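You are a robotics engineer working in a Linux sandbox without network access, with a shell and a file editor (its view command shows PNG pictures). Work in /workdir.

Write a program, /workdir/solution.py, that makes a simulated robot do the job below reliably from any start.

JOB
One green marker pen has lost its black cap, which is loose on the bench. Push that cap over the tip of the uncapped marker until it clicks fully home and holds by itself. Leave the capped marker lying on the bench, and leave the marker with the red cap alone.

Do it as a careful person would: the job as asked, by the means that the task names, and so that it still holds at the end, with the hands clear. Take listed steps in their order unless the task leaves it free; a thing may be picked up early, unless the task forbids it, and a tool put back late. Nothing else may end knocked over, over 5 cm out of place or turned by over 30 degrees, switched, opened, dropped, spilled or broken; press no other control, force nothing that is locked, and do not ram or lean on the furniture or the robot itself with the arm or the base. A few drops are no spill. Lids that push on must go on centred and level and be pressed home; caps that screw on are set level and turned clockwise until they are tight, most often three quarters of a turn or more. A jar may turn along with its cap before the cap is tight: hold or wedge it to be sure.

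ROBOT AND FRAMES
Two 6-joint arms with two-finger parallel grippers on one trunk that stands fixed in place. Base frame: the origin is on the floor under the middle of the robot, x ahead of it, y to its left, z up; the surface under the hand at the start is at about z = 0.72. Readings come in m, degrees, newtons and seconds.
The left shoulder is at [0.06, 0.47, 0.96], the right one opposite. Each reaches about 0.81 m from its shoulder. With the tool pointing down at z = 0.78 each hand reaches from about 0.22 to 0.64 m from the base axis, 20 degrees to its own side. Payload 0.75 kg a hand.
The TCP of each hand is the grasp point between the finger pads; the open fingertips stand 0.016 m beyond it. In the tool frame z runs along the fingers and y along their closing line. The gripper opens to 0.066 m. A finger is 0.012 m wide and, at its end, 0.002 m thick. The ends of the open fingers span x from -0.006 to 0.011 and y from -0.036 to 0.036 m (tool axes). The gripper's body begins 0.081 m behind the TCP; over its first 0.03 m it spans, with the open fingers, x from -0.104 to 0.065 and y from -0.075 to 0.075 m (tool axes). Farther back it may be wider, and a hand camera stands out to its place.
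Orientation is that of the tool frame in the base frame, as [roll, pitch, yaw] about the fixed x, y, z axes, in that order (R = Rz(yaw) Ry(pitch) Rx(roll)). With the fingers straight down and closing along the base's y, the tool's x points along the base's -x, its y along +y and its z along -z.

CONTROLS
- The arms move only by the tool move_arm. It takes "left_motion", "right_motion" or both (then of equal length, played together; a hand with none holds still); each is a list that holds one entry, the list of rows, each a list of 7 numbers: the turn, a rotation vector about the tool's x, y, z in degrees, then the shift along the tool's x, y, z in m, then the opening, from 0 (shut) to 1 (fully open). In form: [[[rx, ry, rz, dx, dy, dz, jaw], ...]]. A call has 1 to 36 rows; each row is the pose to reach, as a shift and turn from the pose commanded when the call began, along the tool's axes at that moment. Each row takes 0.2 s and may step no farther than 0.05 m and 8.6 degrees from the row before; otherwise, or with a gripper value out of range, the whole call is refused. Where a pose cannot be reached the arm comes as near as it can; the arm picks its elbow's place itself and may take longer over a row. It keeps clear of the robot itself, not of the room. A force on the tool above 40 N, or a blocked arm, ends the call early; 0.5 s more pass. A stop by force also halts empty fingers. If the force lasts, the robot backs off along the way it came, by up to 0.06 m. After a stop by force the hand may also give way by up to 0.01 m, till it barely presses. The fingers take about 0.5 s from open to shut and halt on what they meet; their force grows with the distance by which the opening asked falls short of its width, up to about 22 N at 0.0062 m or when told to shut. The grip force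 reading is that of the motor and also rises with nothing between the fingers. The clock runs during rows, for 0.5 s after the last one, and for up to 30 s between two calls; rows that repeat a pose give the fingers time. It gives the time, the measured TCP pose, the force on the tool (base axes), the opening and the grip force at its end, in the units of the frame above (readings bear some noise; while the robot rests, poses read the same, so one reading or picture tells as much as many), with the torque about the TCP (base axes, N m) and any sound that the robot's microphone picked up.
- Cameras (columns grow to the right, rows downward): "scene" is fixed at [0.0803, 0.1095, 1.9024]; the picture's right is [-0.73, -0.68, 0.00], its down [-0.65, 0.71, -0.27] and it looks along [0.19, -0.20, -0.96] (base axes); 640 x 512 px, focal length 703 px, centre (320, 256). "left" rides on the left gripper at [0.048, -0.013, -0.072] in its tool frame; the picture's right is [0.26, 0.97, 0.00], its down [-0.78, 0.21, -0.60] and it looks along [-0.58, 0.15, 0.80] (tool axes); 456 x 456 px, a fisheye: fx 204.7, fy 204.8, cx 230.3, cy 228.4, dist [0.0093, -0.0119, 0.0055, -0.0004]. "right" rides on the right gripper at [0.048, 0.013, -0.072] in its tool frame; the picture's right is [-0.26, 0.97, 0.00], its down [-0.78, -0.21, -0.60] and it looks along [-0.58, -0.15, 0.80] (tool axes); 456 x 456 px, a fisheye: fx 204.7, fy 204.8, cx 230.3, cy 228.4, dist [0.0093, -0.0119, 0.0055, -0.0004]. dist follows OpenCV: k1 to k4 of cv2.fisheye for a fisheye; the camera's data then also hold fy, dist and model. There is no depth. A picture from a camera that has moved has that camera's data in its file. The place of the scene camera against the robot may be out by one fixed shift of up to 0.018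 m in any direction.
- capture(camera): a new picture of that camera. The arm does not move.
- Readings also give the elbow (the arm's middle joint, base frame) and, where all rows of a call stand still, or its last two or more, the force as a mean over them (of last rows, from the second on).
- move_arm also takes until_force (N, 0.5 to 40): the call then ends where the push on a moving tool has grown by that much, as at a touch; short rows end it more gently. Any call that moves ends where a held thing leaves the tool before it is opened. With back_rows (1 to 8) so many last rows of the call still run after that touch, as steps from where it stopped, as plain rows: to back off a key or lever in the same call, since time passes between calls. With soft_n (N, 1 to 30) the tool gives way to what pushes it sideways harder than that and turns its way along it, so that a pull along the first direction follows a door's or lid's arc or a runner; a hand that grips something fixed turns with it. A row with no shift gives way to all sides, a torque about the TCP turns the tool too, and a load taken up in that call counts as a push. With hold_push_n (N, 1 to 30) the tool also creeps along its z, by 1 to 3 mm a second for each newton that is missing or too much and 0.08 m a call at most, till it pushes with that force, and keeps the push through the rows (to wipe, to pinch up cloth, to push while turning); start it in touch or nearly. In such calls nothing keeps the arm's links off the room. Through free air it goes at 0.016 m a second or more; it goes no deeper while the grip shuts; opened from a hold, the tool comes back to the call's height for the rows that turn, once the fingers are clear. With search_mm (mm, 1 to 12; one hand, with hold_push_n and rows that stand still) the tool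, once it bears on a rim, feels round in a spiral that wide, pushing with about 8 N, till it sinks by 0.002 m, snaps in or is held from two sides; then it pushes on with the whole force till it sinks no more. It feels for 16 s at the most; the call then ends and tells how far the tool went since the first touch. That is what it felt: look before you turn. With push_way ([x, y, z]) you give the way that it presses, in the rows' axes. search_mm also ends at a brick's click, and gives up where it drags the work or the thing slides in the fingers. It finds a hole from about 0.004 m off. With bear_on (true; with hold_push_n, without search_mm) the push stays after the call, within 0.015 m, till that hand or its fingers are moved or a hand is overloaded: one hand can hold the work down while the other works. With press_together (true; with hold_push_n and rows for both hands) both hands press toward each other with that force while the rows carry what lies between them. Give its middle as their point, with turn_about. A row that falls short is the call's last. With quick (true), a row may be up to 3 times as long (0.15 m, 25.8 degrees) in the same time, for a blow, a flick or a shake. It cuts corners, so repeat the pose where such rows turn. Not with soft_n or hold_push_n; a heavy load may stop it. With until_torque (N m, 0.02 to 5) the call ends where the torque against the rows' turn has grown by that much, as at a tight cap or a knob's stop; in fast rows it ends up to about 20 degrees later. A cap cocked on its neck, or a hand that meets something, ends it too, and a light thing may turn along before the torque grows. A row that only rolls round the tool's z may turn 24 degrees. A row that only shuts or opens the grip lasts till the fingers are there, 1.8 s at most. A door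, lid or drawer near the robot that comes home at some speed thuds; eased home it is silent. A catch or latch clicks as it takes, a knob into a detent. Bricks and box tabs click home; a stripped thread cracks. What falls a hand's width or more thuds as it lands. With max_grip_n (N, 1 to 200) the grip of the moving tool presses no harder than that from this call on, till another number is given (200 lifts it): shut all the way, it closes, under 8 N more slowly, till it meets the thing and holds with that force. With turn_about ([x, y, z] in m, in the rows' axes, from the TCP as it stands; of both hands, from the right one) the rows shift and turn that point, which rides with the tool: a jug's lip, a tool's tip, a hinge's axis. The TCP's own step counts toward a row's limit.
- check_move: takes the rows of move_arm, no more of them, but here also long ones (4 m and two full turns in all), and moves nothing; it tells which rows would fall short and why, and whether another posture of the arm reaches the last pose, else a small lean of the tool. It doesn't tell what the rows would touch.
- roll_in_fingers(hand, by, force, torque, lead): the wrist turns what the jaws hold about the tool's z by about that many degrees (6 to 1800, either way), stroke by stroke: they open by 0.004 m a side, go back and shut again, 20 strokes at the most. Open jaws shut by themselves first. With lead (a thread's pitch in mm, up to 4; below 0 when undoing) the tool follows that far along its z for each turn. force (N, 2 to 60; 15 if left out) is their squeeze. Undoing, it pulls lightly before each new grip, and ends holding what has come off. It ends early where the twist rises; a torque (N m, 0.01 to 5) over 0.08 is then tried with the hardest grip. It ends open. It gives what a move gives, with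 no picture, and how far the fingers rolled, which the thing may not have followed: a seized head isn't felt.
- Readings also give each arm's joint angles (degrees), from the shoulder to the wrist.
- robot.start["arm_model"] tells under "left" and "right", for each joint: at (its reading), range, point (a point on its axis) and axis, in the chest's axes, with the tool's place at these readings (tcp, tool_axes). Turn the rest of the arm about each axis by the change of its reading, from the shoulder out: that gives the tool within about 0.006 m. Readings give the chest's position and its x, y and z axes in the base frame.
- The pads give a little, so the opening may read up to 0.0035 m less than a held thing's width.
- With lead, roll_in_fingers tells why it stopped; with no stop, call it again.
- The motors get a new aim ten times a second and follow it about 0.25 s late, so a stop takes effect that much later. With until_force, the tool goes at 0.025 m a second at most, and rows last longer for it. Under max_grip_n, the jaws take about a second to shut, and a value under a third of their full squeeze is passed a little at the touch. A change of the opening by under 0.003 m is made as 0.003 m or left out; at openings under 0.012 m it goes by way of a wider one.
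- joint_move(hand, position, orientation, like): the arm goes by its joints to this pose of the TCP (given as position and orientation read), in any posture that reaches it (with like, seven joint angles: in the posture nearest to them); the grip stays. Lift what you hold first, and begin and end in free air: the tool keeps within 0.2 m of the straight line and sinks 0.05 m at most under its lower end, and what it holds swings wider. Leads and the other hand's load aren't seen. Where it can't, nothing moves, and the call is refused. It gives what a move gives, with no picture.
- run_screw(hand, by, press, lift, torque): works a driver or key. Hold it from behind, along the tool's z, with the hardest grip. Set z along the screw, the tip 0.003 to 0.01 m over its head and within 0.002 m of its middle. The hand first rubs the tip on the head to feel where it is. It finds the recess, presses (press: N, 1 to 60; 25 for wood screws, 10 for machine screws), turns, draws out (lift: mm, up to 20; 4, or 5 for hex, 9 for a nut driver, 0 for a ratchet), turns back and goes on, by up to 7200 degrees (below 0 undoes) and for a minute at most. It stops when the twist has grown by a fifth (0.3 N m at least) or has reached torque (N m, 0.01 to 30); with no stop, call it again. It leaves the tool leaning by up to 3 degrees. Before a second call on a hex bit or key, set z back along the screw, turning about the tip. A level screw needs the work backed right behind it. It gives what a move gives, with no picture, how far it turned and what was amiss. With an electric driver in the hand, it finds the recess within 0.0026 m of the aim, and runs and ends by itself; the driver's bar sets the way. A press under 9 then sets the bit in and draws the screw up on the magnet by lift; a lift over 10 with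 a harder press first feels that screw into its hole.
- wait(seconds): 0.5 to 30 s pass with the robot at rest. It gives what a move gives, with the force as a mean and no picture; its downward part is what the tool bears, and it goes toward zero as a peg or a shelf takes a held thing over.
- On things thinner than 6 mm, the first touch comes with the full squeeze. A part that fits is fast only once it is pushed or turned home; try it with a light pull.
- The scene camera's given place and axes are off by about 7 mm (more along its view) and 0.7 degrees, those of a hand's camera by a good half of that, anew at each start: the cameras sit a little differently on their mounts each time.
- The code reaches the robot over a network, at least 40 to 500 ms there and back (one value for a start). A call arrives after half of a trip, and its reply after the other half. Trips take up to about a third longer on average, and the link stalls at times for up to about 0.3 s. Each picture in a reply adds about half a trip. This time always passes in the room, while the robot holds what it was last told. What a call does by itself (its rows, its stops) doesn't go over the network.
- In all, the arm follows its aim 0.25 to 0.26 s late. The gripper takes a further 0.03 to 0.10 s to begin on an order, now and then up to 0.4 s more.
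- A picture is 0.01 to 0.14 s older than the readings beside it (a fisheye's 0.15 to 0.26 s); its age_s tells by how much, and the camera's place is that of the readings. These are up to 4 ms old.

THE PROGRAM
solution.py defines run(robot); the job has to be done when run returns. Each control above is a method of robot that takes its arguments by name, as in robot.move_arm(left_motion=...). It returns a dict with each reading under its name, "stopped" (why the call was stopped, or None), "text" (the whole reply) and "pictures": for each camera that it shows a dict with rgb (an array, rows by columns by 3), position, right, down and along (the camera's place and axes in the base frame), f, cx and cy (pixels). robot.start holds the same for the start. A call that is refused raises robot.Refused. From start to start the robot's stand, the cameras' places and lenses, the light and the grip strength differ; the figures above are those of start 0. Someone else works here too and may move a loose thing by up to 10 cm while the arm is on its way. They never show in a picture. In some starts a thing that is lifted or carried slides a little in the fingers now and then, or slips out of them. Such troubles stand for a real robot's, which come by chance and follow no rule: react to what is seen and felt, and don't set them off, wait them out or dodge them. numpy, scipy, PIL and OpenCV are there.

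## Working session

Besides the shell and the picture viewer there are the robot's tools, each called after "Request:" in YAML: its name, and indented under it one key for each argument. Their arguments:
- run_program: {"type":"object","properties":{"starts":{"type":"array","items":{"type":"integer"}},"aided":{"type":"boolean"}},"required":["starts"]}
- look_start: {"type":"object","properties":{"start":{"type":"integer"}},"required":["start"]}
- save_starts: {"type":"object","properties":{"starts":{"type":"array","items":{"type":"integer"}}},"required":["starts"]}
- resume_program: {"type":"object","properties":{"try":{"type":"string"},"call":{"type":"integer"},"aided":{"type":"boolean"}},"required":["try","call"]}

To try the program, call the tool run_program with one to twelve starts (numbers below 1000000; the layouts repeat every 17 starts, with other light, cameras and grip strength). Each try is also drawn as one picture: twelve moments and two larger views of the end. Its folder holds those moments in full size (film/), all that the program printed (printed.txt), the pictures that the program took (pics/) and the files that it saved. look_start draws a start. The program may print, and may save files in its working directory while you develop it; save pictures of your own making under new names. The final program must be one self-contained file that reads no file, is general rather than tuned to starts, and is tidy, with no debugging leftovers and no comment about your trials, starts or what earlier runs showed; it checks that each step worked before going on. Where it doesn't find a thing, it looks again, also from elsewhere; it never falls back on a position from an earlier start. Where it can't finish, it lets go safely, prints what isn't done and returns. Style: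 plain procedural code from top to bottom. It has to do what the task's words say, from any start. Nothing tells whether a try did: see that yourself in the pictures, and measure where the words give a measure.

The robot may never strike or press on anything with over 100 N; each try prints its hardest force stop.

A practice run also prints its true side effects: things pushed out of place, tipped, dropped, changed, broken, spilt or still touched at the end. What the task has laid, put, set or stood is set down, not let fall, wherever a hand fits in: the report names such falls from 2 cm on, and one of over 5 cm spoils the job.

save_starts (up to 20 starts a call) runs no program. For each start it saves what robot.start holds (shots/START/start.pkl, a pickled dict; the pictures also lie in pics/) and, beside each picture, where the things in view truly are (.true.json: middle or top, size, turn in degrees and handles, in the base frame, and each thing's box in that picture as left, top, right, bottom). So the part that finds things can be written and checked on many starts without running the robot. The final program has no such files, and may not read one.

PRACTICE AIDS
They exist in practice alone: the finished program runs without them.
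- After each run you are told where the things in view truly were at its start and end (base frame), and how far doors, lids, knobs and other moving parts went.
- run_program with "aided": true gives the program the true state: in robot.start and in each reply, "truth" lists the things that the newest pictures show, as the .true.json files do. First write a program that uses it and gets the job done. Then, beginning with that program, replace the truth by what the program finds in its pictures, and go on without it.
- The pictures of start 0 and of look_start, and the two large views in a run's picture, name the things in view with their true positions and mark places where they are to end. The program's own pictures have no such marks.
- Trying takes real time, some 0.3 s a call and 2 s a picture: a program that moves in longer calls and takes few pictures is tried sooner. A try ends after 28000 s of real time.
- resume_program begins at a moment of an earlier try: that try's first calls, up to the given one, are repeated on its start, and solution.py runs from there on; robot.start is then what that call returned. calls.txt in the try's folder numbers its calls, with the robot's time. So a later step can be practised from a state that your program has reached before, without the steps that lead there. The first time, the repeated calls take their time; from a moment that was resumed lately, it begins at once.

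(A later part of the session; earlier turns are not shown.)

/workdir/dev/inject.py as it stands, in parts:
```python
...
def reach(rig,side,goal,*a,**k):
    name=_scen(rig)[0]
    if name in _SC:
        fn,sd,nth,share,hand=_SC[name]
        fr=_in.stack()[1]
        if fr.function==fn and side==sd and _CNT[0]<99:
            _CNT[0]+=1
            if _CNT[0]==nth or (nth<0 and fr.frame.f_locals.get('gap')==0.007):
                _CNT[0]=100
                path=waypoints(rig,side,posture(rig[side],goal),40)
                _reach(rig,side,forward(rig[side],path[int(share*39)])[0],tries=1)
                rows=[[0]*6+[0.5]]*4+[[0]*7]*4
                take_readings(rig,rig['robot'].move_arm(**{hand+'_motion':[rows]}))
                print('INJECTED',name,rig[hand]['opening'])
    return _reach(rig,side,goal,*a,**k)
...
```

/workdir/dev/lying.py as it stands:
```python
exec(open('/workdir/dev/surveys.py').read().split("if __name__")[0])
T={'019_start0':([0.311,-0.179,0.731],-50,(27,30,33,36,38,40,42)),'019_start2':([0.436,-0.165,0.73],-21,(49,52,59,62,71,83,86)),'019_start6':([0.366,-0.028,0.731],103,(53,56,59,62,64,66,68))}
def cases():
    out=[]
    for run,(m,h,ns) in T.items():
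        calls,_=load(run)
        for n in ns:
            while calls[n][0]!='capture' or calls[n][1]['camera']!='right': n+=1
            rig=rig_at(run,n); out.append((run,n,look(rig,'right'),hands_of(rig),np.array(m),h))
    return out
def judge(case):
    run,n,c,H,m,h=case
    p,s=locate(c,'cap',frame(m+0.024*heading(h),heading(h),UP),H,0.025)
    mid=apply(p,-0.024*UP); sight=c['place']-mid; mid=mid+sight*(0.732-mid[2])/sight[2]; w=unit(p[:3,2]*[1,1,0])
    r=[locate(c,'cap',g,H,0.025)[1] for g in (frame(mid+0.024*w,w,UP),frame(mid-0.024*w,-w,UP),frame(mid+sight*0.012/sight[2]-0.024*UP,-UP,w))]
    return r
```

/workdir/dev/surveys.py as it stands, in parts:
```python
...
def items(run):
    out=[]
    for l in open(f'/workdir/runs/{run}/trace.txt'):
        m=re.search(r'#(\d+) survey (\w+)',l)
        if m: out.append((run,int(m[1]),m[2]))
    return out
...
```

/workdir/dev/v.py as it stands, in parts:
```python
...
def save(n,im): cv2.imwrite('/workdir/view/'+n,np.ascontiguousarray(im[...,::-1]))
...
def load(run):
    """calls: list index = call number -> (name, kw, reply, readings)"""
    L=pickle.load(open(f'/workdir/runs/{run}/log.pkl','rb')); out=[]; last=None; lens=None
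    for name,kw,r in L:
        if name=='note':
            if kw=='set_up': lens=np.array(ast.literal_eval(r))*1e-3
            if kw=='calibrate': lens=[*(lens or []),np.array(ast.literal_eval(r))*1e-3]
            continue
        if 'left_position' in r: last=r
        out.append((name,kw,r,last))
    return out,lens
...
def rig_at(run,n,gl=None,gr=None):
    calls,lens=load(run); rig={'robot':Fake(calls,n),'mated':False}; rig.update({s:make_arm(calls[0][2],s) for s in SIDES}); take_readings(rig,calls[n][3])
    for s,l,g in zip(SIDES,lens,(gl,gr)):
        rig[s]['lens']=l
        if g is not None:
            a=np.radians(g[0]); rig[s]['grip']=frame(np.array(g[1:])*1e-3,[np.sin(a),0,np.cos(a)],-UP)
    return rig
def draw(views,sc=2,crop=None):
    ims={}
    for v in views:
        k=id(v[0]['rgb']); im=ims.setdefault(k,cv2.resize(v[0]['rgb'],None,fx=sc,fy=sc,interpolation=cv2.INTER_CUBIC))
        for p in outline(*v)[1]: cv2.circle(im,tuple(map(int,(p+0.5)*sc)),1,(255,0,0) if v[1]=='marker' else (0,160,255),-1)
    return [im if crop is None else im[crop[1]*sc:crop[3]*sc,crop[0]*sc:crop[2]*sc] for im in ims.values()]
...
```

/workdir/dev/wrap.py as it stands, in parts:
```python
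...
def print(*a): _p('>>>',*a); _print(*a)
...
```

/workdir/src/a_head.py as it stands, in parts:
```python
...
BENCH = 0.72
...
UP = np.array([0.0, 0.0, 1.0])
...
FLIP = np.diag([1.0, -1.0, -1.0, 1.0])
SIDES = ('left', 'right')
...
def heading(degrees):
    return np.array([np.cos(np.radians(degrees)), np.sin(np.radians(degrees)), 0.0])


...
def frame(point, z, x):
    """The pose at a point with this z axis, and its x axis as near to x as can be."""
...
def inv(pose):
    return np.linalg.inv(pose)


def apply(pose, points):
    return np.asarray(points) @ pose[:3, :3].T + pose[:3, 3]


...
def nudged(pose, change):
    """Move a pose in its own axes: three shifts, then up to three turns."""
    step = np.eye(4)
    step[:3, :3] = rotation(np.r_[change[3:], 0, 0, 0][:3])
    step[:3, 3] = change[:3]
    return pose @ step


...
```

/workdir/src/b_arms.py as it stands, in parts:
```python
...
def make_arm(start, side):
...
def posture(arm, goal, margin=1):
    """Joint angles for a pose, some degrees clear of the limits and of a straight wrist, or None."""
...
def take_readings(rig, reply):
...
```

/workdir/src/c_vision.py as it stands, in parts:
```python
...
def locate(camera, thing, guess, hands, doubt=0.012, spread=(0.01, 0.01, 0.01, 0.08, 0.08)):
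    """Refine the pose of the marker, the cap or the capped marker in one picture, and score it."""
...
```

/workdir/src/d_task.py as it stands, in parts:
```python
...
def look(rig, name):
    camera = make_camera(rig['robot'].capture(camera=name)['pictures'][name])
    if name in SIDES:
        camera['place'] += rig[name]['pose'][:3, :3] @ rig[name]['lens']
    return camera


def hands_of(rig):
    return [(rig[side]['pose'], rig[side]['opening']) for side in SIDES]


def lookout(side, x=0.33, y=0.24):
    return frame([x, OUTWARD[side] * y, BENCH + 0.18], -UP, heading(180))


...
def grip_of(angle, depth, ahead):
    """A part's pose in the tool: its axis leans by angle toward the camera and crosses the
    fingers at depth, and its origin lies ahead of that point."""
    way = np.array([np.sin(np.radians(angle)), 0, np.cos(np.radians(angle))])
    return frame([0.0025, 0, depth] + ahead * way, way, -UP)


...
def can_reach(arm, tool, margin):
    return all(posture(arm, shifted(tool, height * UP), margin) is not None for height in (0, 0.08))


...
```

```bash
cd /workdir && sed -n 1,200p runs/020_start0/trace.txt | cut -c1-210 | awk '/INJECTED/{f=1} f' | head -40; echo; cat runs/020_start3/trace.txt | cut -c1-210 | awk '/INJECTED/{f=1} f' | head -24; echo; cat runs/020_start10/trace.txt | cut -c1-210 | awk '/INJECTED/{f=1} f' | head -12;  echo; cat runs/020_start9/trace.txt | cut -c1-210 | awk '/INJECTED/{f=1} f' | head -30
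```

```text
 45.1 >>> INJECTED mput ['0.36', '-0.03', '80', '-110']
 45.1 #29    truth b[0.362, -0.028, 0.73] t90 m[0.35, -0.18, 0.744] t0
 45.1 #30 survey cap [(2.48, [0.346, -0.171, 0.737], [0.0, 0.1, -1.0]), (0.58, [0.323, 0.272, 0.725], [-0.0, 0.1, -1.0])]
 53.7 #33 survey cap [(2.5, [0.353, -0.174, 0.725], [-0.0, 0.0, -1.0]), (0.56, [0.322, 0.273, 0.726], [-0.1, -0.0, -1.0])]
 64.9 #42    truth b[0.362, -0.028, 0.73] t90 m[0.349, -0.179, 0.744] t1
 64.9 #42 check_grip cap ang 26 at [12.1, 0.7, 34.7] 0.77
 66.8 #43 take right [0.353, -0.177, 0.723] [0.005, -0.029, -1.0]
 72.5 #45    truth b[0.362, -0.028, 0.73] t90 m[0.334, -0.214, 0.786] t74
 72.5 #46 survey marker [(2.76, [0.378, -0.017, 0.721], [0.2, 1.0, 0.1]), (0.72, [0.347, -0.065, 0.729], [-0.2, -1.0, 0.0])]
 78.8 #48    truth b[0.362, -0.028, 0.73] t90 m[0.333, -0.215, 0.785] t74
 78.8 #49 survey marker [(3.38, [0.367, -0.002, 0.726], [0.2, 1.0, -0.1]), (1.32, [0.356, -0.07, 0.735], [-0.2, -1.0, 0.2])]
 86.4 #56    truth b[0.362, -0.028, 0.73] t90 m[0.332, -0.215, 0.785] t74
 88.1 #58    truth b[0.365, -0.029, 0.73] t90 m[0.332, -0.215, 0.785] t74
 88.1 #58 check_grip marker ang -110 at [-29.0, -0.6, -2.8] 0.84
 90.2 #59 take left [0.366, -0.001, 0.726] [0.171, 0.985, -0.027]
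 93.8 #61    truth b[0.334, 0.184, 0.756] t90 m[0.332, -0.215, 0.785] t74
 93.8 #61 check_grip marker ang -110 at [-29.4, -0.1, -2.8] 0.83
 96.1 #63    truth b[0.332, 0.187, 0.738] t89 m[0.332, -0.215, 0.785] t74
 96.1 #63 check_grip marker ang -110 at [-28.9, -0.4, -3.3] 0.80
 99.7 #65 ['stopped in row 1 (left hand): the force on the tool passed its limit at 55 N (the readings are from after the stop); the commanded pose is now the measured one']
 99.7 >>> Trouble: stopped in row 1 (left hand): the force on the tool passed its limit at 55 N (the readings are from after the stop); the commanded pose is now the measured one.
108.3 #70    truth b[0.33, 0.188, 0.73] t90 m[0.334, -0.216, 0.785] t73
108.3 #71 survey marker [(3.63, [0.338, 0.213, 0.728], [-0.0, 1.0, 0.0]), (2.1, [0.339, 0.144, 0.73], [0.0, -1.0, 0.1])]
115.8 #73    truth b[0.33, 0.188, 0.73] t90 m[0.331, -0.216, 0.784] t74
115.8 #74 survey marker [(2.86, [0.332, 0.209, 0.726], [-0.0, 1.0, 0.0]), (1.32, [0.333, 0.14, 0.727], [0.0, -1.0, 0.1])]
122.8 #80    truth b[0.33, 0.188, 0.73] t90 m[0.33, -0.216, 0.784] t74
124.5 #82    truth b[0.332, 0.188, 0.73] t90 m[0.33, -0.216, 0.784] t74
124.5 #82 check_grip marker ang 70 at [33.8, -0.8, 19.6] 0.81
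126.4 #83 take left [0.33, 0.209, 0.727] [-0.007, 1.0, 0.01]
136.6 #86    truth b[0.331, 0.024, 0.78] t74 m[0.33, -0.216, 0.783] t74
136.6 #86 check_grip marker ang 70 at [33.2, 0.2, 20.5] 0.84
139.4 #88    truth b[0.331, 0.024, 0.781] t74 m[0.363, -0.071, 0.798] t71
139.4 #88 check_grip cap ang 25 at [13.2, -0.1, 35.6] 0.85
139.4 #89    truth b[0.33, 0.024, 0.781] t74 m[0.363, -0.071, 0.798] t71
139.4 #90 measure_pair off [4.1, 20.4, 46.5] [2.5, -2.5] sh [0.85, 0.84, 0.66, 0.76, 13.0] | ang 69 at [33.4, 0.4, 20.6] | ang 22 at [13.0, 0.1, 35.5]
144.0 #93    truth b[0.33, 0.024, 0.781] t74 m[0.376, -0.058, 0.805] t75
144.0 #94 measure_pair off [-2.6, 1.5, 42.3] [0.3, 0.0] sh [0.83, 0.86, 0.8, 0.8, 1.0] | ang 70 at [33.5, -0.1, 19.7] | ang 22 at [12.4, -0.6, 34.2]
145.7 #96    truth b[0.33, 0.024, 0.782] t74 m[0.371, -0.05, 0.805] t75
145.7 #97    truth b[0.33, 0.024, 0.782] t74 m[0.372, -0.05, 0.805] t75
145.7 #97 measure_pair off [-1.6, 0.4, 34.0] [0.1, 0.1] sh [0.85, 0.86, 0.86, 0.81, 1.0] | ang 70 at [33.4, -0.2, 19.7] | ang 22 at [12.5, -0.1, 34.1]

 43.6 >>> INJECTED mput ['0.42', '0.02', '80', '-110']
 43.6 #28    truth b[0.42, 0.012, 0.73] t90 m[0.35, -0.18, 0.744] t0
 43.6 #29 survey cap [(1.84, [0.341, -0.18, 0.735], [0.0, 0.0, -1.0])]
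 54.4 #32 survey cap [(2.28, [0.352, -0.179, 0.724], [0.0, 0.0, -1.0])]
 66.6 #40    truth b[0.42, 0.012, 0.73] t90 m[0.351, -0.18, 0.744] t0
 66.6 #40 check_grip cap ang 25 at [11.2, 0.7, 34.0] 0.75
 68.3 #41 take right [0.352, -0.179, 0.722] [0.021, -0.023, -1.0]
 74.2 #43    truth b[0.42, 0.012, 0.73] t90 m[0.34, -0.218, 0.783] t74
 74.2 #44 survey marker [(1.74, [0.427, 0.039, 0.736], [0.2, 1.0, -0.1]), (0.67, [0.416, -0.029, 0.735], [-0.2, -1.0, 0.0])]
 80.3 #46    truth b[0.42, 0.012, 0.73] t90 m[0.339, -0.219, 0.782] t75
 80.3 #47 survey marker [(3.18, [0.425, 0.047, 0.726], [0.2, 1.0, -0.0]), (1.89, [0.413, -0.021, 0.729], [-0.2, -1.0, 0.1])]
 85.3 #50    truth b[0.42, 0.012, 0.73] t90 m[0.338, -0.219, 0.782] t75
 90.2 #57    truth b[0.421, 0.012, 0.73] t90 m[0.338, -0.219, 0.782] t75
 90.2 #57 check_grip marker ang -110 at [-27.9, 0.7, -2.3] 0.90
 92.1 #58 take left [0.426, 0.047, 0.727] [0.165, 0.986, -0.005]
 95.3 #60    truth b[0.333, 0.185, 0.756] t90 m[0.337, -0.219, 0.782] t75
 95.3 #60 check_grip marker ang -110 at [-28.7, 0.9, -2.5] 0.89
 97.4 #62    truth b[0.33, 0.187, 0.736] t89 m[0.337, -0.219, 0.781] t75
 97.4 #62 check_grip marker ang -110 at [-28.4, 0.8, -2.3] 0.88
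104.2 #65 lay marker
104.2 #66    truth b[0.333, 0.185, 0.73] t90 m[0.337, -0.219, 0.781] t75
104.2 #67 survey marker [(3.66, [0.331, 0.218, 0.727], [0.0, 1.0, -0.0]), (1.9, [0.331, 0.15, 0.731], [0.0, -1.0, 0.1])]
115.6 #71 survey marker [(2.91, [0.336, 0.22, 0.73], [0.0, 1.0, 0.0]), (1.72, [0.335, 0.149, 0.734], [-0.0, -1.0, 0.0])]
125.0 #81    truth b[0.335, 0.185, 0.73] t90 m[0.337, -0.219, 0.781] t75

 90.7 >>> INJECTED capnear 0.0
 91.8 >>> Trouble: the cap slipped out.
104.1 #54    truth b[0.322, 0.219, 0.775] t72 m[0.361, 0.022, 0.73] t90
104.1 #55 survey cap [(2.31, [0.387, 0.011, 0.742], [0.8, -0.7, -0.0]), (1.69, [0.353, 0.044, 0.739], [-0.8, 0.6, -0.0])]
104.1 >>> Trouble: the cap lies out of reach.
109.8 #57    truth b[0.319, 0.221, 0.775] t73 m[0.361, 0.022, 0.73] t90
109.8 #58 survey cap [(2.34, [0.387, 0.011, 0.741], [0.7, -0.7, -0.0]), (1.66, [0.353, 0.044, 0.739], [-0.8, 0.6, -0.0])]
109.8 >>> Trouble: the cap lies out of reach.
114.5 #60    truth b[0.319, 0.219, 0.775] t73 m[0.361, 0.022, 0.73] t90
114.5 #61 survey cap [(2.26, [0.387, 0.011, 0.741], [0.8, -0.7, -0.0]), (1.64, [0.353, 0.044, 0.739], [-0.8, 0.7, -0.0])]
114.5 >>> Trouble: the cap lies out of reach.
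119.2 #63    truth b[0.321, 0.22, 0.776] t73 m[0.361, 0.022, 0.73] t90

 38.3 >>> INJECTED cappark 0.0
 40.9 >>> Trouble: the cap slipped out.
 48.1 #27    truth b[0.359, 0.061, 0.73] t90 m[0.332, -0.183, 0.731] t90
 48.1 #28 survey cap [(2.36, [0.332, -0.208, 0.732], [-0.2, -1.0, 0.0]), (2.01, [0.342, -0.162, 0.727], [0.2, 1.0, -0.0])]
 56.1 #31 survey cap [(1.63, [0.331, -0.205, 0.735], [-0.2, -1.0, 0.1]), (1.54, [0.333, -0.194, 0.716], [-0.0, 0.0, -1.0])]
 66.9 >>> Trouble: the cap is not between the fingers.
 73.4 #45 survey cap [(2.31, [0.332, -0.208, 0.733], [-0.2, -1.0, 0.0]), (2.0, [0.342, -0.162, 0.727], [0.1, 1.0, -0.0])]
 81.0 #48 survey cap [(1.64, [0.332, -0.205, 0.735], [-0.2, -1.0, 0.1]), (1.42, [0.34, -0.159, 0.728], [0.2, 1.0, -0.0])]
 92.7 #60    truth b[0.359, 0.061, 0.73] t90 m[0.331, -0.182, 0.731] t91
 92.7 #60 check_grip cap ang 55 at [19.8, -0.5, 24.8] 0.61
 94.4 #61 take right [0.329, -0.204, 0.731] [-0.187, -0.982, 0.022]
101.1 #63    truth b[0.359, 0.061, 0.73] t90 m[0.363, -0.217, 0.789] t90
101.1 #64    truth b[0.359, 0.061, 0.73] t90 m[0.363, -0.217, 0.79] t90
101.1 #64 survey marker [(2.88, [0.363, 0.071, 0.716], [0.2, 1.0, -0.1]), (1.88, [0.353, -0.002, 0.72], [-0.1, -1.0, 0.1])]
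108.0 #66    truth b[0.359, 0.061, 0.73] t90 m[0.362, -0.218, 0.79] t90
108.0 #67 survey marker [(2.73, [0.36, 0.093, 0.726], [0.1, 1.0, -0.0]), (1.18, [0.349, 0.019, 0.729], [-0.1, -1.0, 0.0])]
112.7 #70    truth b[0.359, 0.061, 0.73] t90 m[0.361, -0.218, 0.79] t90
115.2 #73    truth b[0.359, 0.061, 0.73] t90 m[0.361, -0.218, 0.79] t89
117.9 #77    truth b[0.36, 0.061, 0.73] t90 m[0.361, -0.218, 0.79] t89
117.9 #77 check_grip marker ang 72 at [33.5, 0.9, 18.2] 0.71
119.9 #78 take left [0.364, 0.092, 0.73] [0.123, 0.992, 0.036]
131.6 #81    truth b[0.306, 0.019, 0.772] t90 m[0.362, -0.217, 0.791] t89
131.6 #81 check_grip marker ang 67 at [35.2, 1.0, 22.2] 0.83
135.6 #84    truth b[0.306, 0.019, 0.773] t90 m[0.403, -0.063, 0.791] t89
135.6 #84 check_grip cap ang 52 at [17.9, 0.6, 24.6] 0.65
135.6 #86 measure_pair off [-14.9, -25.8, 67.4] [1.3, -0.7] sh [0.78, 0.65, 0.79, 0.0, 13.0] | ang 67 at [35.3, 1.7, 22.3] | ang 51 at [17.8, 0.9, 24.7]
140.7 #89    truth b[0.306, 0.019, 0.774] t90 m[0.366, -0.061, 0.78] t91
140.7 #90 measure_pair off [4.8, -4.2, 47.7] [1.9, 0.2] sh [0.79, 0.66, 0.83, 0.72, 1.0] | ang 68 at [35.2, 0.8, 22.0] | ang 51 at [17.7, 1.0, 24.8]
143.1 #93    truth b[0.306, 0.019, 0.774] t90 m[0.364, -0.055, 0.774] t92
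143.1 #94    truth b[0.306, 0.019, 0.774] t90 m[0.364, -0.054, 0.774] t92
```

```bash
cd /workdir && cat > /tmp/rd.py <<'EOF'
exec(open('/workdir/dev/v.py').read())
run,a,b=sys.argv[1],int(sys.argv[2]),int(sys.argv[3]); sides=sys.argv[4].split(',')
calls,_=load(run)
for n in range(a,b+1):
    name,kw,r,last=calls[n]
    if name=='capture': continue
    for s in sides:
        print(n,s[0],r['time_s'],r[s+'_position'],r[s+'_orientation'],'F',r[s+'_force'],'T',r[s+'_ft_torque'],'op',r[s+'_opening'],'J',r[s+'_joint angles'],[ (k,len(v[0])) for k,v in kw.items() if 'motion' in k], r.get('heard'))
EOF
python /tmp/rd.py 020_start0 57 69 left; python /tmp/rd.py 020_start3 57 65 left; grep -n -B3 -A6 "cannot reach" runs/020_start0/trace.txt | cut -c1-200;  grep -n -B3 -A6 "cannot reach" runs/020_start3/trace.txt | cut -c1-200; python - <<'EOF'
import pickle
st=pickle.load(open('/workdir/shots/0/start.pkl','rb')); print(st['arm_model']['left']['range'], st['arm_model']['right']['range'])
EOF
```

```text
57 l 88.1 [0.3607, -0.029, 0.7342] [-179.9, -21.6, -99.8] F [1.1, -1.2, 6.1] T [0.12, 0.22, -0.17] op 0.0187 J [53.7, 54.5, 0.0, 69.1, 22.7, 43.2, 119.0] [('left_motion', 3)] None
59 l 90.2 [0.3602, -0.0264, 0.7543] [179.8, -20.9, -99.6] F [9.9, -13.5, -9.2] T [-0.3, -0.19, 0.11] op 0.0187 J [53.7, 52.0, 0.0, 69.5, 21.2, 45.8, 120.8] [('left_motion', 4)] None
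60 l 93.8 [0.3313, 0.1874, 0.7605] [-179.4, -21.5, -90.5] F [10.2, -8.6, -8.6] T [0.0, 0.33, -0.24] op 0.0187 J [37.8, 26.2, 0.0, 122.6, 45.2, 23.8, 86.8] [('left_motion', 15)] None
62 l 96.1 [0.329, 0.1901, 0.7418] [-179.9, -20.1, -89.9] F [-3.5, 4.0, 6.9] T [0.04, 0.35, -0.2] op 0.0187 J [38.1, 29.1, 0.0, 122.3, 46.0, 22.1, 86.2] [('left_motion', 5)] None
64 l 98.8 [0.3291, 0.1918, 0.7339] [179.7, -19.9, -89.8] F [-9.9, 8.3, 14.9] T [-0.24, 0.36, -0.09] op 0.0186 J [37.9, 30.6, 0.0, 121.9, 47.3, 21.8, 84.5] [('left_motion', 7)] None
65 l 99.7 [0.3222, 0.1917, 0.7351] [178.2, -19.9, -89.6] F [1.9, -1.3, -4.0] T [-0.01, 0.01, -0.06] op 0.0306 J [38.2, 30.3, 0.0, 122.3, 47.0, 22.9, 85.2] [('left_motion', 3)] None
66 l 100.7 [0.3245, 0.1911, 0.7351] [179.0, -20.0, -89.8] F [3.5, -1.9, 1.5] T [0.03, 0.32, -0.22] op 0.0286 J [38.2, 30.3, 0.0, 122.3, 47.5, 22.3, 84.5] [('right_motion', 1)] None
67 l 102.7 [0.3231, 0.1912, 0.7928] [178.6, -19.8, -89.7] F [-0.5, 0.6, -9.6] T [-0.11, -0.37, 0.15] op 0.0426 J [38.3, 20.4, 0.0, 122.6, 34.3, 29.8, 99.4] [('left_motion', 7)] None
68 l 107.4 [0.33, 0.2413, 0.9] [179.8, 0.3, 179.9] F [0.1, 1.2, -9.9] T [-0.29, -0.26, 0.08] op 0.0656 J [40.4, 6.8, 0.0, 113.4, -0.3, 59.7, 40.4] [('left_motion', 20)] None
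69 l 108.3 [0.3302, 0.2412, 0.9003] [179.8, 0.3, 179.8] F [0.9, -0.2, -8.5] T [-0.31, -0.23, 0.1] op 0.0656 J [40.4, 6.8, 0.0, 113.4, -0.4, 59.7, 40.4] [('right_motion', 1)] None
58 l 92.1 [0.4191, 0.0224, 0.7534] [179.9, -20.0, -99.7] F [15.5, -16.0, -9.7] T [-0.28, -0.31, 0.18] op 0.0186 J [45.7, 52.4, 0.0, 68.6, 21.6, 49.1, 113.1] [('left_motion', 4)] None
59 l 95.3 [0.3332, 0.1901, 0.762] [-179.5, -20.8, -90.3] F [10.4, -8.4, -9.1] T [0.02, 0.35, -0.23] op 0.0186 J [37.6, 25.9, 0.0, 122.2, 42.3, 24.3, 89.5] [('left_motion', 13)] None
61 l 97.4 [0.33, 0.1918, 0.7425] [180.0, -20.0, -90.4] F [-7.2, 6.0, 8.0] T [0.0, 0.39, -0.24] op 0.0186 J [37.8, 29.1, 0.0, 122.1, 45.3, 22.5, 86.1] [('left_motion', 5)] None
63 l 99.6 [0.3326, 0.1903, 0.7363] [-179.8, -19.9, -90.4] F [-9.0, 8.0, 15.0] T [-0.01, 0.43, -0.27] op 0.0186 J [37.8, 30.5, 0.0, 121.4, 46.1, 21.9, 85.3] [('left_motion', 6)] None
64 l 101.8 [0.3339, 0.1906, 0.7362] [-179.7, -19.9, -90.3] F [1.4, -0.9, -1.7] T [-0.01, 0.03, 0.03] op 0.0426 J [37.7, 30.5, 0.0, 121.3, 46.1, 21.8, 85.3] [('left_motion', 3)] None
65 l 104.2 [0.3314, 0.193, 0.8017] [179.8, -19.4, -90.0] F [-1.5, 1.3, -10.3] T [-0.15, -0.39, 0.19] op 0.0426 J [37.8, 19.3, 0.0, 121.8, 31.3, 30.7, 101.7] [('left_motion', 9)] None
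60-158.4 #109 push -6 depth 14.6
61-178.3 #115    truth b[0.353, 0.037, 0.752] t92 m[0.36, 0.089, 0.75] t92
62-178.3 #115 check_grip capped ang 68 at [35.1, -1.1, 21.2] 0.65
63:178.3 >>> Trouble: the left arm cannot reach far enough.
64-180.2 #117    truth b[0.349, 0.051, 0.748] t90 m[0.357, 0.103, 0.749] t90
65-180.2 #117 check_grip capped ang 68 at [35.7, -1.7, 21.8] 0.69
66-182.3 #119    truth b[0.352, 0.044, 0.741] t90 m[0.36, 0.096, 0.741] t90
67-182.3 #119 check_grip capped ang 67 at [34.7, -1.1, 21.8] 0.65
68-189.2 #122 lay capped
69-189.2 #123    truth b[0.352, 0.042, 0.73] t90 m[0.36, 0.095, 0.731] t90
56-173.1 #112 check_grip capped ang 66 at [36.1, 0.9, 23.6] 0.69
57-175.3 #114    truth b[0.401, 0.071, 0.735] t88 m[0.41, 0.122, 0.736] t88
58-175.3 #114 check_grip capped ang 65 at [37.2, 0.5, 24.0] 0.68
59:175.3 >>> Trouble: the left arm cannot reach far enough.
60-177.1 #116    truth b[0.398, 0.08, 0.742] t88 m[0.406, 0.131, 0.745] t88
61-177.1 #116 check_grip capped ang 66 at [36.0, 0.5, 23.7] 0.68
62-178.8 #118    truth b[0.398, 0.082, 0.735] t88 m[0.407, 0.134, 0.737] t88
63-178.8 #118 check_grip capped ang 65 at [36.4, 0.4, 24.6] 0.68
64-185.9 #121 lay capped
65-185.9 #122    truth b[0.402, 0.078, 0.73] t90 m[0.411, 0.13, 0.731] t90
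[[-175.0, 175.0], [-104.0, 70.0], [0.0, 0.0], [2.0, 178.0], [-175.0, 175.0], [-105.0, 126.0], [-175.0, 175.0]] [[-175.0, 175.0], [-104.0, 70.0], [0.0, 0.0], [2.0, 178.0], [-175.0, 175.0], [-105.0, 126.0], [-175.0, 175.0]]
```

```bash
cd /workdir && cat > /tmp/shove.py <<'EOF'
exec(open('/workdir/dev/v.py').read())
import glob,os
rows=[]
for d in sorted(glob.glob('runs/01[569]*')+glob.glob('runs/02*')):
    run=os.path.basename(d)
    try: calls,_=load(run)
    except Exception: continue
    prev=calls[0][2]
    for n,(name,kw,r,last) in enumerate(calls):
        if name=='move_arm':
            for s in SIDES:
                if s+'_motion' in kw and abs(r[s+'_opening']-prev[s+'_opening'])>0.008 and r[s+'_position'][2]<0.75 and not np.any(np.array(kw[s+'_motion'][0])[:,:6]):
                    dp=np.subtract(r[s+'_position'],prev[s+'_position'])*1e3
                    rows.append(('open' if r[s+'_opening']>prev[s+'_opening'] else 'shut',run,n,s,dp.round(1),prev[s+'_force'][2],r[s+'_force']))
        if 'left_position' in r: prev=r
for k in ('open','shut'):
    a=[r for r in rows if r[0]==k]; print(k,len(a),'median shove',np.median([np.linalg.norm(r[4]) for r in a]).round(1),'Fz before pct',np.percentile([r[5] for r in a],[0,25,50,75,100]))
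    for r in sorted(a,key=lambda r:-np.linalg.norm(r[4]))[:8]: print('  ',*r[1:])
EOF
python /tmp/shove.py
cat > /tmp/reachmap2.py <<'EOF'
exec(open('/workdir/dev/v.py').read())
import pickle
from multiprocessing import Pool
st=pickle.load(open('/workdir/shots/0/start.pkl','rb'))
rig={'mated':False}; rig.update({s:make_arm(st,s) for s in SIDES}); take_readings(rig,st)
for s in SIDES: rig[s]['angles']=posture(rig[s],lookout(s))
A=(62,75,90,115,-115,-90,-62)
def cell(a):
    x,y=a; out=[]
    for h in range(0,360,20):
        P=frame(np.array([x,y,BENCH+0.01])+0.024*heading(h),heading(h),UP)
        out.append([can_reach(rig['right'],P@inv(grip_of(an,0.009,0.025)),6) for an in A])
    return out
xs=(0.28,0.33,0.38,0.43); ys=(-0.3,-0.2,-0.1,-0.05,0,0.03,0.06,0.09,0.12)
with Pool() as p: R=np.array(p.map(cell,[(x,y) for x in xs for y in ys])).reshape(len(xs),len(ys),18,len(A))
for sel in ((62,-115),(62,115,-115),(62,115,-115,-62),(62,90,-90),(62,75,115,-115,-90),A):
    print(sel); print((~R[...,[A.index(a) for a in sel]].any(-1)).sum(-1))
for an in A:
    print(an,[ (h,can_reach(rig['right'],frame([0.33,-0.22,0.73],heading(h),UP)@inv(grip_of(an,0.009,0.025)),6)) for h in (-90,-60,-120,90)])
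EOF
time python /tmp/reachmap2.py
```

```text
open 44 median shove 2.4 Fz before pct [-2.3    8.325  9.6   10.85  15.   ]
   020_start0 65 left [-6.9 -0.1  1.2] 14.9 [1.9, -1.3, -4.0]
   015_start14 73 left [ 0.6  1.6 -5.9] 14.7 [-13.2, 18.0, 9.2]
   019_start4 104 left [-1.7  1.2 -5. ] 13.0 [-6.2, 9.2, 6.4]
   020_start11 84 left [-0.9  1.3 -4.9] 10.2 [-3.3, 4.6, 4.7]
   019_start2 219 left [ 4.7 -1.1 -0.6] 12.5 [10.1, -11.8, 9.1]
   020_start0 121 left [-4.8  0.   0.2] 8.8 [-4.6, 1.5, 11.0]
   020_start5 104 left [ 4.7 -0.5  0.6] 9.2 [11.0, -14.1, 8.9]
   015_start13 72 left [-0.4  1.  -4.2] 13.9 [-3.0, 6.5, 9.0]
shut 53 median shove 1.3 Fz before pct [-8.9  4.7  5.7  6.4 11. ]
   019_start7 31 left [-4.7  0.4 -0.2] 7.0 [-2.9, -2.6, 11.8]
   019_start3 32 left [1.6 2.8 0.1] -5.9 [8.6, -13.9, -0.6]
   019_start7 89 left [-1.1  2.6 -1.2] 7.5 [3.4, -5.7, 8.2]
   019_start5 36 left [ 1.7  2.4 -0.2] -6.3 [7.6, -11.0, -1.8]
   020_start11 33 left [-2.6 -0.1 -1.3] 11.0 [-2.2, -1.3, 8.2]
   020_start3 56 left [ 2.5 -0.6  0.1] 8.5 [-14.2, 14.2, 5.7]
   020_start5 56 left [ 1.8 -1.7 -0.5] 6.9 [-7.0, 10.5, 4.0]
   019_start4 34 left [ 1.4 -1.6 -0.3] 5.6 [-6.9, 10.2, 4.6]
(62, -115)
[[ 0  0  0  1  2  0  2  6 10]
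 [ 0  0  0  2  2  2  6 10 13]
 [ 0  0  3  1  2  6 10 14 18]
 [ 0  0  2  0  5  8 13 18 18]]
(62, 115, -115)
[[ 0  0  0  1  1  0  2  6 10]
 [ 0  0  0  1  1  1  5  9 12]
 [ 0  0  2  1  1  5  9 13 18]
 [ 0  0  1  0  5  7 12 18 18]]
(62, 115, -115, -62)
[[ 0  0  0  1  1  0  2  6 10]
 [ 0  0  0  1  0  0  4  8 11]
 [ 0  0  2  0  0  4  8 12 18]
 [ 0  0  1  0  5  7 11 18 18]]
(62, 90, -90)
[[ 0  0  0  0  0  0  0 12 14]
 [ 0  0  0  0  0  0 12 14 15]
 [ 0  0  0  0  0 12 14 16 18]
 [ 0  0  0  0 11 12 15 18 18]]
(62, 75, 115, -115, -90)
[[ 0  0  0  0  0  0  0  6 10]
 [ 0  0  0  0  0  0  5  9 12]
 [ 0  0  0  0  0  5  9 13 18]
 [ 0  0  0  0  5  7 12 18 18]]
(62, 75, 90, 115, -115, -90, -62)
[[ 0  0  0  0  0  0  0  6 10]
 [ 0  0  0  0  0  0  4  8 11]
 [ 0  0  0  0  0  4  8 12 18]
 [ 0  0  0  0  5  7 11 18 18]]
62 [(-90, True), (-60, True), (-120, True), (90, True)]
75 [(-90, True), (-60, True), (-120, True), (90, True)]
90 [(-90, True), (-60, True), (-120, True), (90, True)]
115 [(-90, True), (-60, True), (-120, False), (90, True)]
-115 [(-90, True), (-60, True), (-120, False), (90, True)]
-90 [(-90, True), (-60, True), (-120, True), (90, True)]
-62 [(-90, True), (-60, True), (-120, False), (90, True)]
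real	0m38.474s
user	1m14.882s
sys	0m0.079s
```

```bash
cd /workdir && cat > /tmp/t9.py <<'EOF'
exec(open('/workdir/dev/v.py').read())
run=sys.argv[1]; a,b=int(sys.argv[2]),int(sys.argv[3]); side=sys.argv[4]; thing=sys.argv[5]
place=frame([float(v) for v in sys.argv[6].split(',')],[float(v) for v in sys.argv[7].split(',')],UP)
grip=grip_of(float(sys.argv[8]),0.009,0.025); top=UP
calls,_=load(run); ims=[]
for n in range(a,b+1):
    if calls[n][0]!='capture' or calls[n][1]['camera']!=side: continue
    rig=rig_at(run,n); cam=look(rig,side)
    level=frame(place[:3,3],place[:3,2]*[1,1,0],top)
    place,score=locate(cam,thing,level,hands_of(rig)); v=LAST['after']
    fl=nudged(place,[0,0,-0.0475])@FLIP; p2,s2=locate(cam,thing,fl,hands_of(rig)); v2=LAST['after']
    print(n,rig[side]['pose'][:3,3],place[:3,3],place[:3,2],'score %.2f flipped %.2f'%(score,s2),'err',(apply(inv(rig[side]['pose']@grip),place[:3,3])*1e3).round(1))
    ims.append(np.vstack([cv2.resize(cam['rgb'][40:280,130:330],None,fx=1.5,fy=1.5),cv2.resize(draw(v,2,(130,40,330,280))[0],None,fx=.75,fy=.75)]))
save('t9.png',np.hstack(ims[:6]))
EOF
python /tmp/t9.py 020_start9 32 42 right cap 0.331,-0.205,0.735 -0.2,-1,0.1 62
```

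```text
33 [ 0.338 -0.173  0.779] [ 0.331 -0.204  0.732] [-0.177 -0.984  0.028] score 0.59 flipped 0.52 err [-42.5   1.4  -2.6]
35 [ 0.336 -0.173  0.752] [ 0.329 -0.205  0.737] [-0.19  -0.971  0.146] score 0.61 flipped 0.53 err [-8.2  1.4  1.2]
37 [ 0.336 -0.174  0.738] [ 0.328 -0.204  0.73 ] [-0.195 -0.98  -0.033] score 0.58 flipped 0.38 err [-5.3  2.  -2.4]
39 [ 0.334 -0.172  0.739] [ 0.328 -0.204  0.739] [-0.196 -0.969  0.152] score 0.58 flipped 0.49 err [ 7.6 -1.   1.2]
41 [ 0.334 -0.174  0.739] [ 0.329 -0.204  0.731] [-0.197 -0.98  -0.024] score 0.55 flipped 0.42 err [-6.3 -0.8 -3.2]
```

View /workdir/view/t9.png

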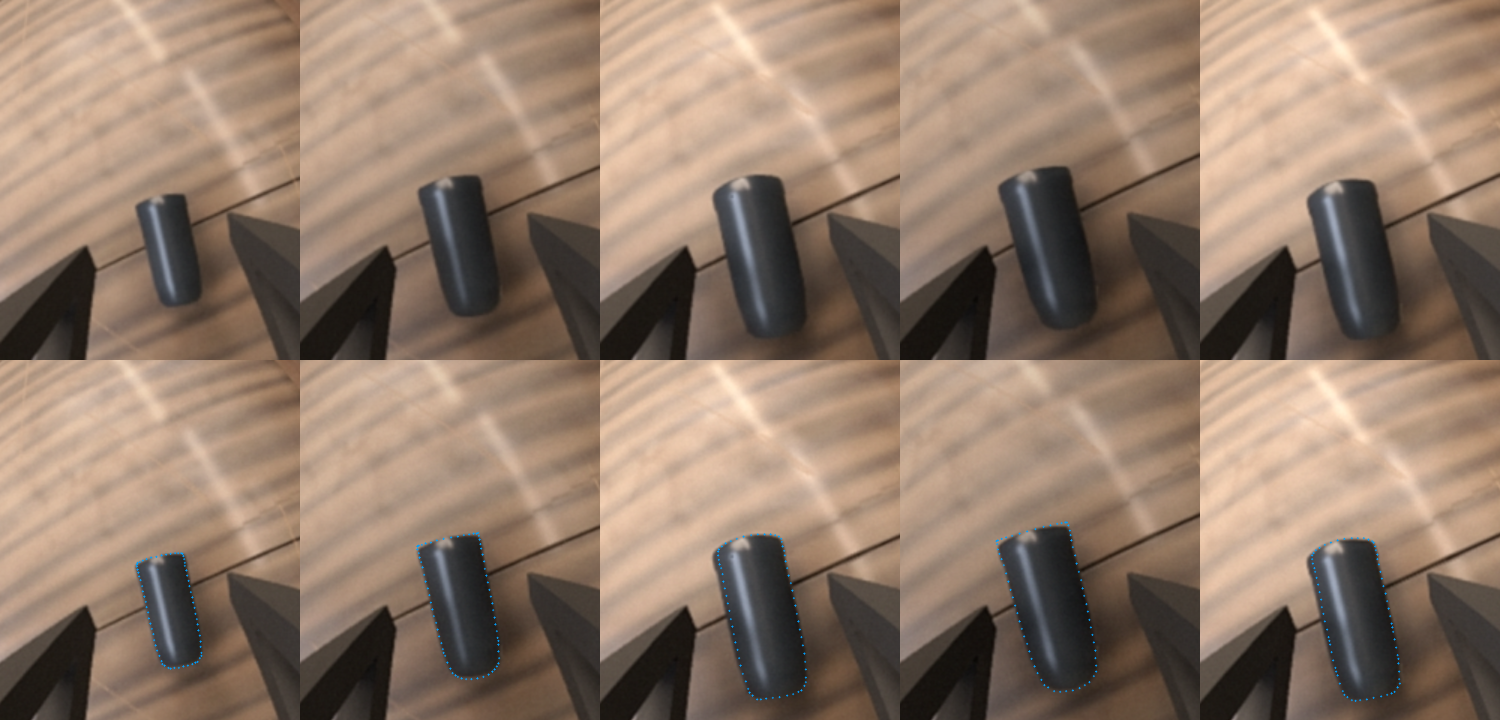

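```bash
cd /workdir && cat dev/profile.py | head -60; cat > /tmp/t10.py <<'EOF'
exec(open('/workdir/dev/v.py').read())
run='020_start9'; side='right'; ims=[]
for n in (37,39):
    rig=rig_at(run,n); cam=look(rig,side); best=[]
    for dz in (-0.004,0,0.004,0.008):
        for tilt in (-0.1,0,0.1):
            g=nudged(frame([0.328,-0.204,0.733+dz],[-0.195,-0.98,0],UP),[0,0,0,0,tilt])
            p,s=locate(cam,'cap',g,hands_of(rig),0.004); best.append((s,p,LAST['after']))
    best.sort(key=lambda e:-e[0]); print(n,[(round(s,2),p[2,3].round(4),p[2,2].round(2)) for s,p,_ in best])
    ims.append(draw(best[0][2],7,(190,140,290,280))[0])
save('t9.png',np.hstack(ims))
EOF
python /tmp/t10.py
```

```text
exec(open('dev/lying.py').read())
import pickle
def views():
    V=[]
    for run,n,c,H,m,h in cases():
        p,s=locate(c,'cap',frame(m+0.024*heading(h),heading(h),UP),H,0.025)
        mid=apply(p,-0.024*UP); sight=c['place']-mid; mid=mid+sight*(0.732-mid[2])/sight[2]; w=unit(p[:3,2]*[1,1,0])
        V.append(('lying',c,frame(mid+0.024*w,w,UP),H))
    for d in sorted(glob.glob('runs/01[56]*')):
        run=os.path.basename(d); L=open(d+'/trace.txt').read()
        m=re.findall(r'#(\d+) survey cap \[\([\d.]+, (\[.*?\])',L)[1]; rig=rig_at(run,int(m[0]))
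        V.append(('standing',look(rig,'right'),frame(eval(m[1]),-UP,heading(0)),hands_of(rig)))
        m=re.findall(r'#(\d+) check_grip cap ang (\d+) at (\[.*?\])',L)[1]; rig=rig_at(run,int(m[0]),None,(float(m[1]),*eval(m[2])))
        V.append(('held',seen_from(rig['right']['pose'],look(rig,'right')),rig['right']['grip'],[(ORIGIN,rig['right']['opening'])]))
        m=re.findall(r'#(\d+) check_grip capped ang (\d+) at (\[.*?\])',L)[0]; rig=rig_at(run,int(m[0]),(float(m[1]),*eval(m[2])))
        V.append(('capped',seen_from(rig['left']['pose'],look(rig,'left')),rig['left']['grip'],[(ORIGIN,rig['left']['opening'])]))
    return V
if not os.path.exists('/tmp/V.pkl'): pickle.dump(views(),open('/tmp/V.pkl','wb'))
V=pickle.load(open('/tmp/V.pkl','rb'))
def resid():
    R={}; S={}
    for kind,c,g,H in V:
        p,s=locate(c,'capped' if kind=='capped' else 'cap',g,H,0.008); S.setdefault(kind,[]).append(s)
        for v in LAST['after']:
            pts,px,nr=outline(*v); e,wt=find_edges(tone(c,v[1]),px,nr,2)
            k=np.linalg.norm(apply(v[2][v[1]],pts)-c['place'],axis=1)/c['focal'][0]*1e3
            R.setdefault((kind,v[1]),[]).append(np.c_[pts[:,2]*1e3,((e-px)*nr).sum(1)*k][wt>0.6])
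    for kind in R:
        r=np.vstack(R[kind]); bins=[-47.6,-47.4,-45.6,-45.4,-40,-34,-28,-22,-16,-10,-5,-0.1,0.1] if kind[1]=='cap' else [-93,-91.9,-90.4,-80,-70,-60,-45,-30,-15,-1.1,0.1,15,24]
        print('%-8s %-6s %.3f'%(*kind,np.mean(S[kind[0]])),' '.join('%5.2f'%np.median(r[(r[:,0]>a)&(r[:,0]<=b),1]) if ((r[:,0]>a)&(r[:,0]<=b)).sum()>8 else '    .' for a,b in zip(bins,bins[1:])))
37 [(np.float64(0.63), np.float64(0.7371), np.float64(0.07)), (np.float64(0.6), np.float64(0.7372), np.float64(0.08)), (np.float64(0.59), np.float64(0.7288), np.float64(-0.09)), (np.float64(0.59), np.float64(0.7297), np.float64(-0.03)), (np.float64(0.59), np.float64(0.7288), np.float64(-0.1)), (np.float64(0.58), np.float64(0.7288), np.float64(-0.09)), (np.float64(0.58), np.float64(0.7288), np.float64(-0.1)), (np.float64(0.58), np.float64(0.7298), np.float64(-0.03)), (np.float64(0.57), np.float64(0.7298), np.float64(-0.03)), (np.float64(0.57), np.float64(0.7381), np.float64(0.11)), (np.float64(0.56), np.float64(0.7298), np.float64(-0.03)), (np.float64(0.49), np.float64(0.7387), np.float64(0.22))]
39 [(np.float64(0.64), np.float64(0.7393), np.float64(0.17)), (np.float64(0.62), np.float64(0.739), np.float64(0.17)), (np.float64(0.6), np.float64(0.739), np.float64(0.17)), (np.float64(0.6), np.float64(0.7387), np.float64(0.15)), (np.float64(0.6), np.float64(0.7388), np.float64(0.16)), (np.float64(0.6), np.float64(0.739), np.float64(0.16)), (np.float64(0.59), np.float64(0.7386), np.float64(0.15)), (np.float64(0.58), np.float64(0.7385), np.float64(0.15)), (np.float64(0.57), np.float64(0.7285), np.float64(-0.08)), (np.float64(0.54), np.float64(0.7381), np.float64(0.14)), (np.float64(0.53), np.float64(0.7373), np.float64(0.13)), (np.float64(0.51), np.float64(0.7372), np.float64(0.13))]
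```

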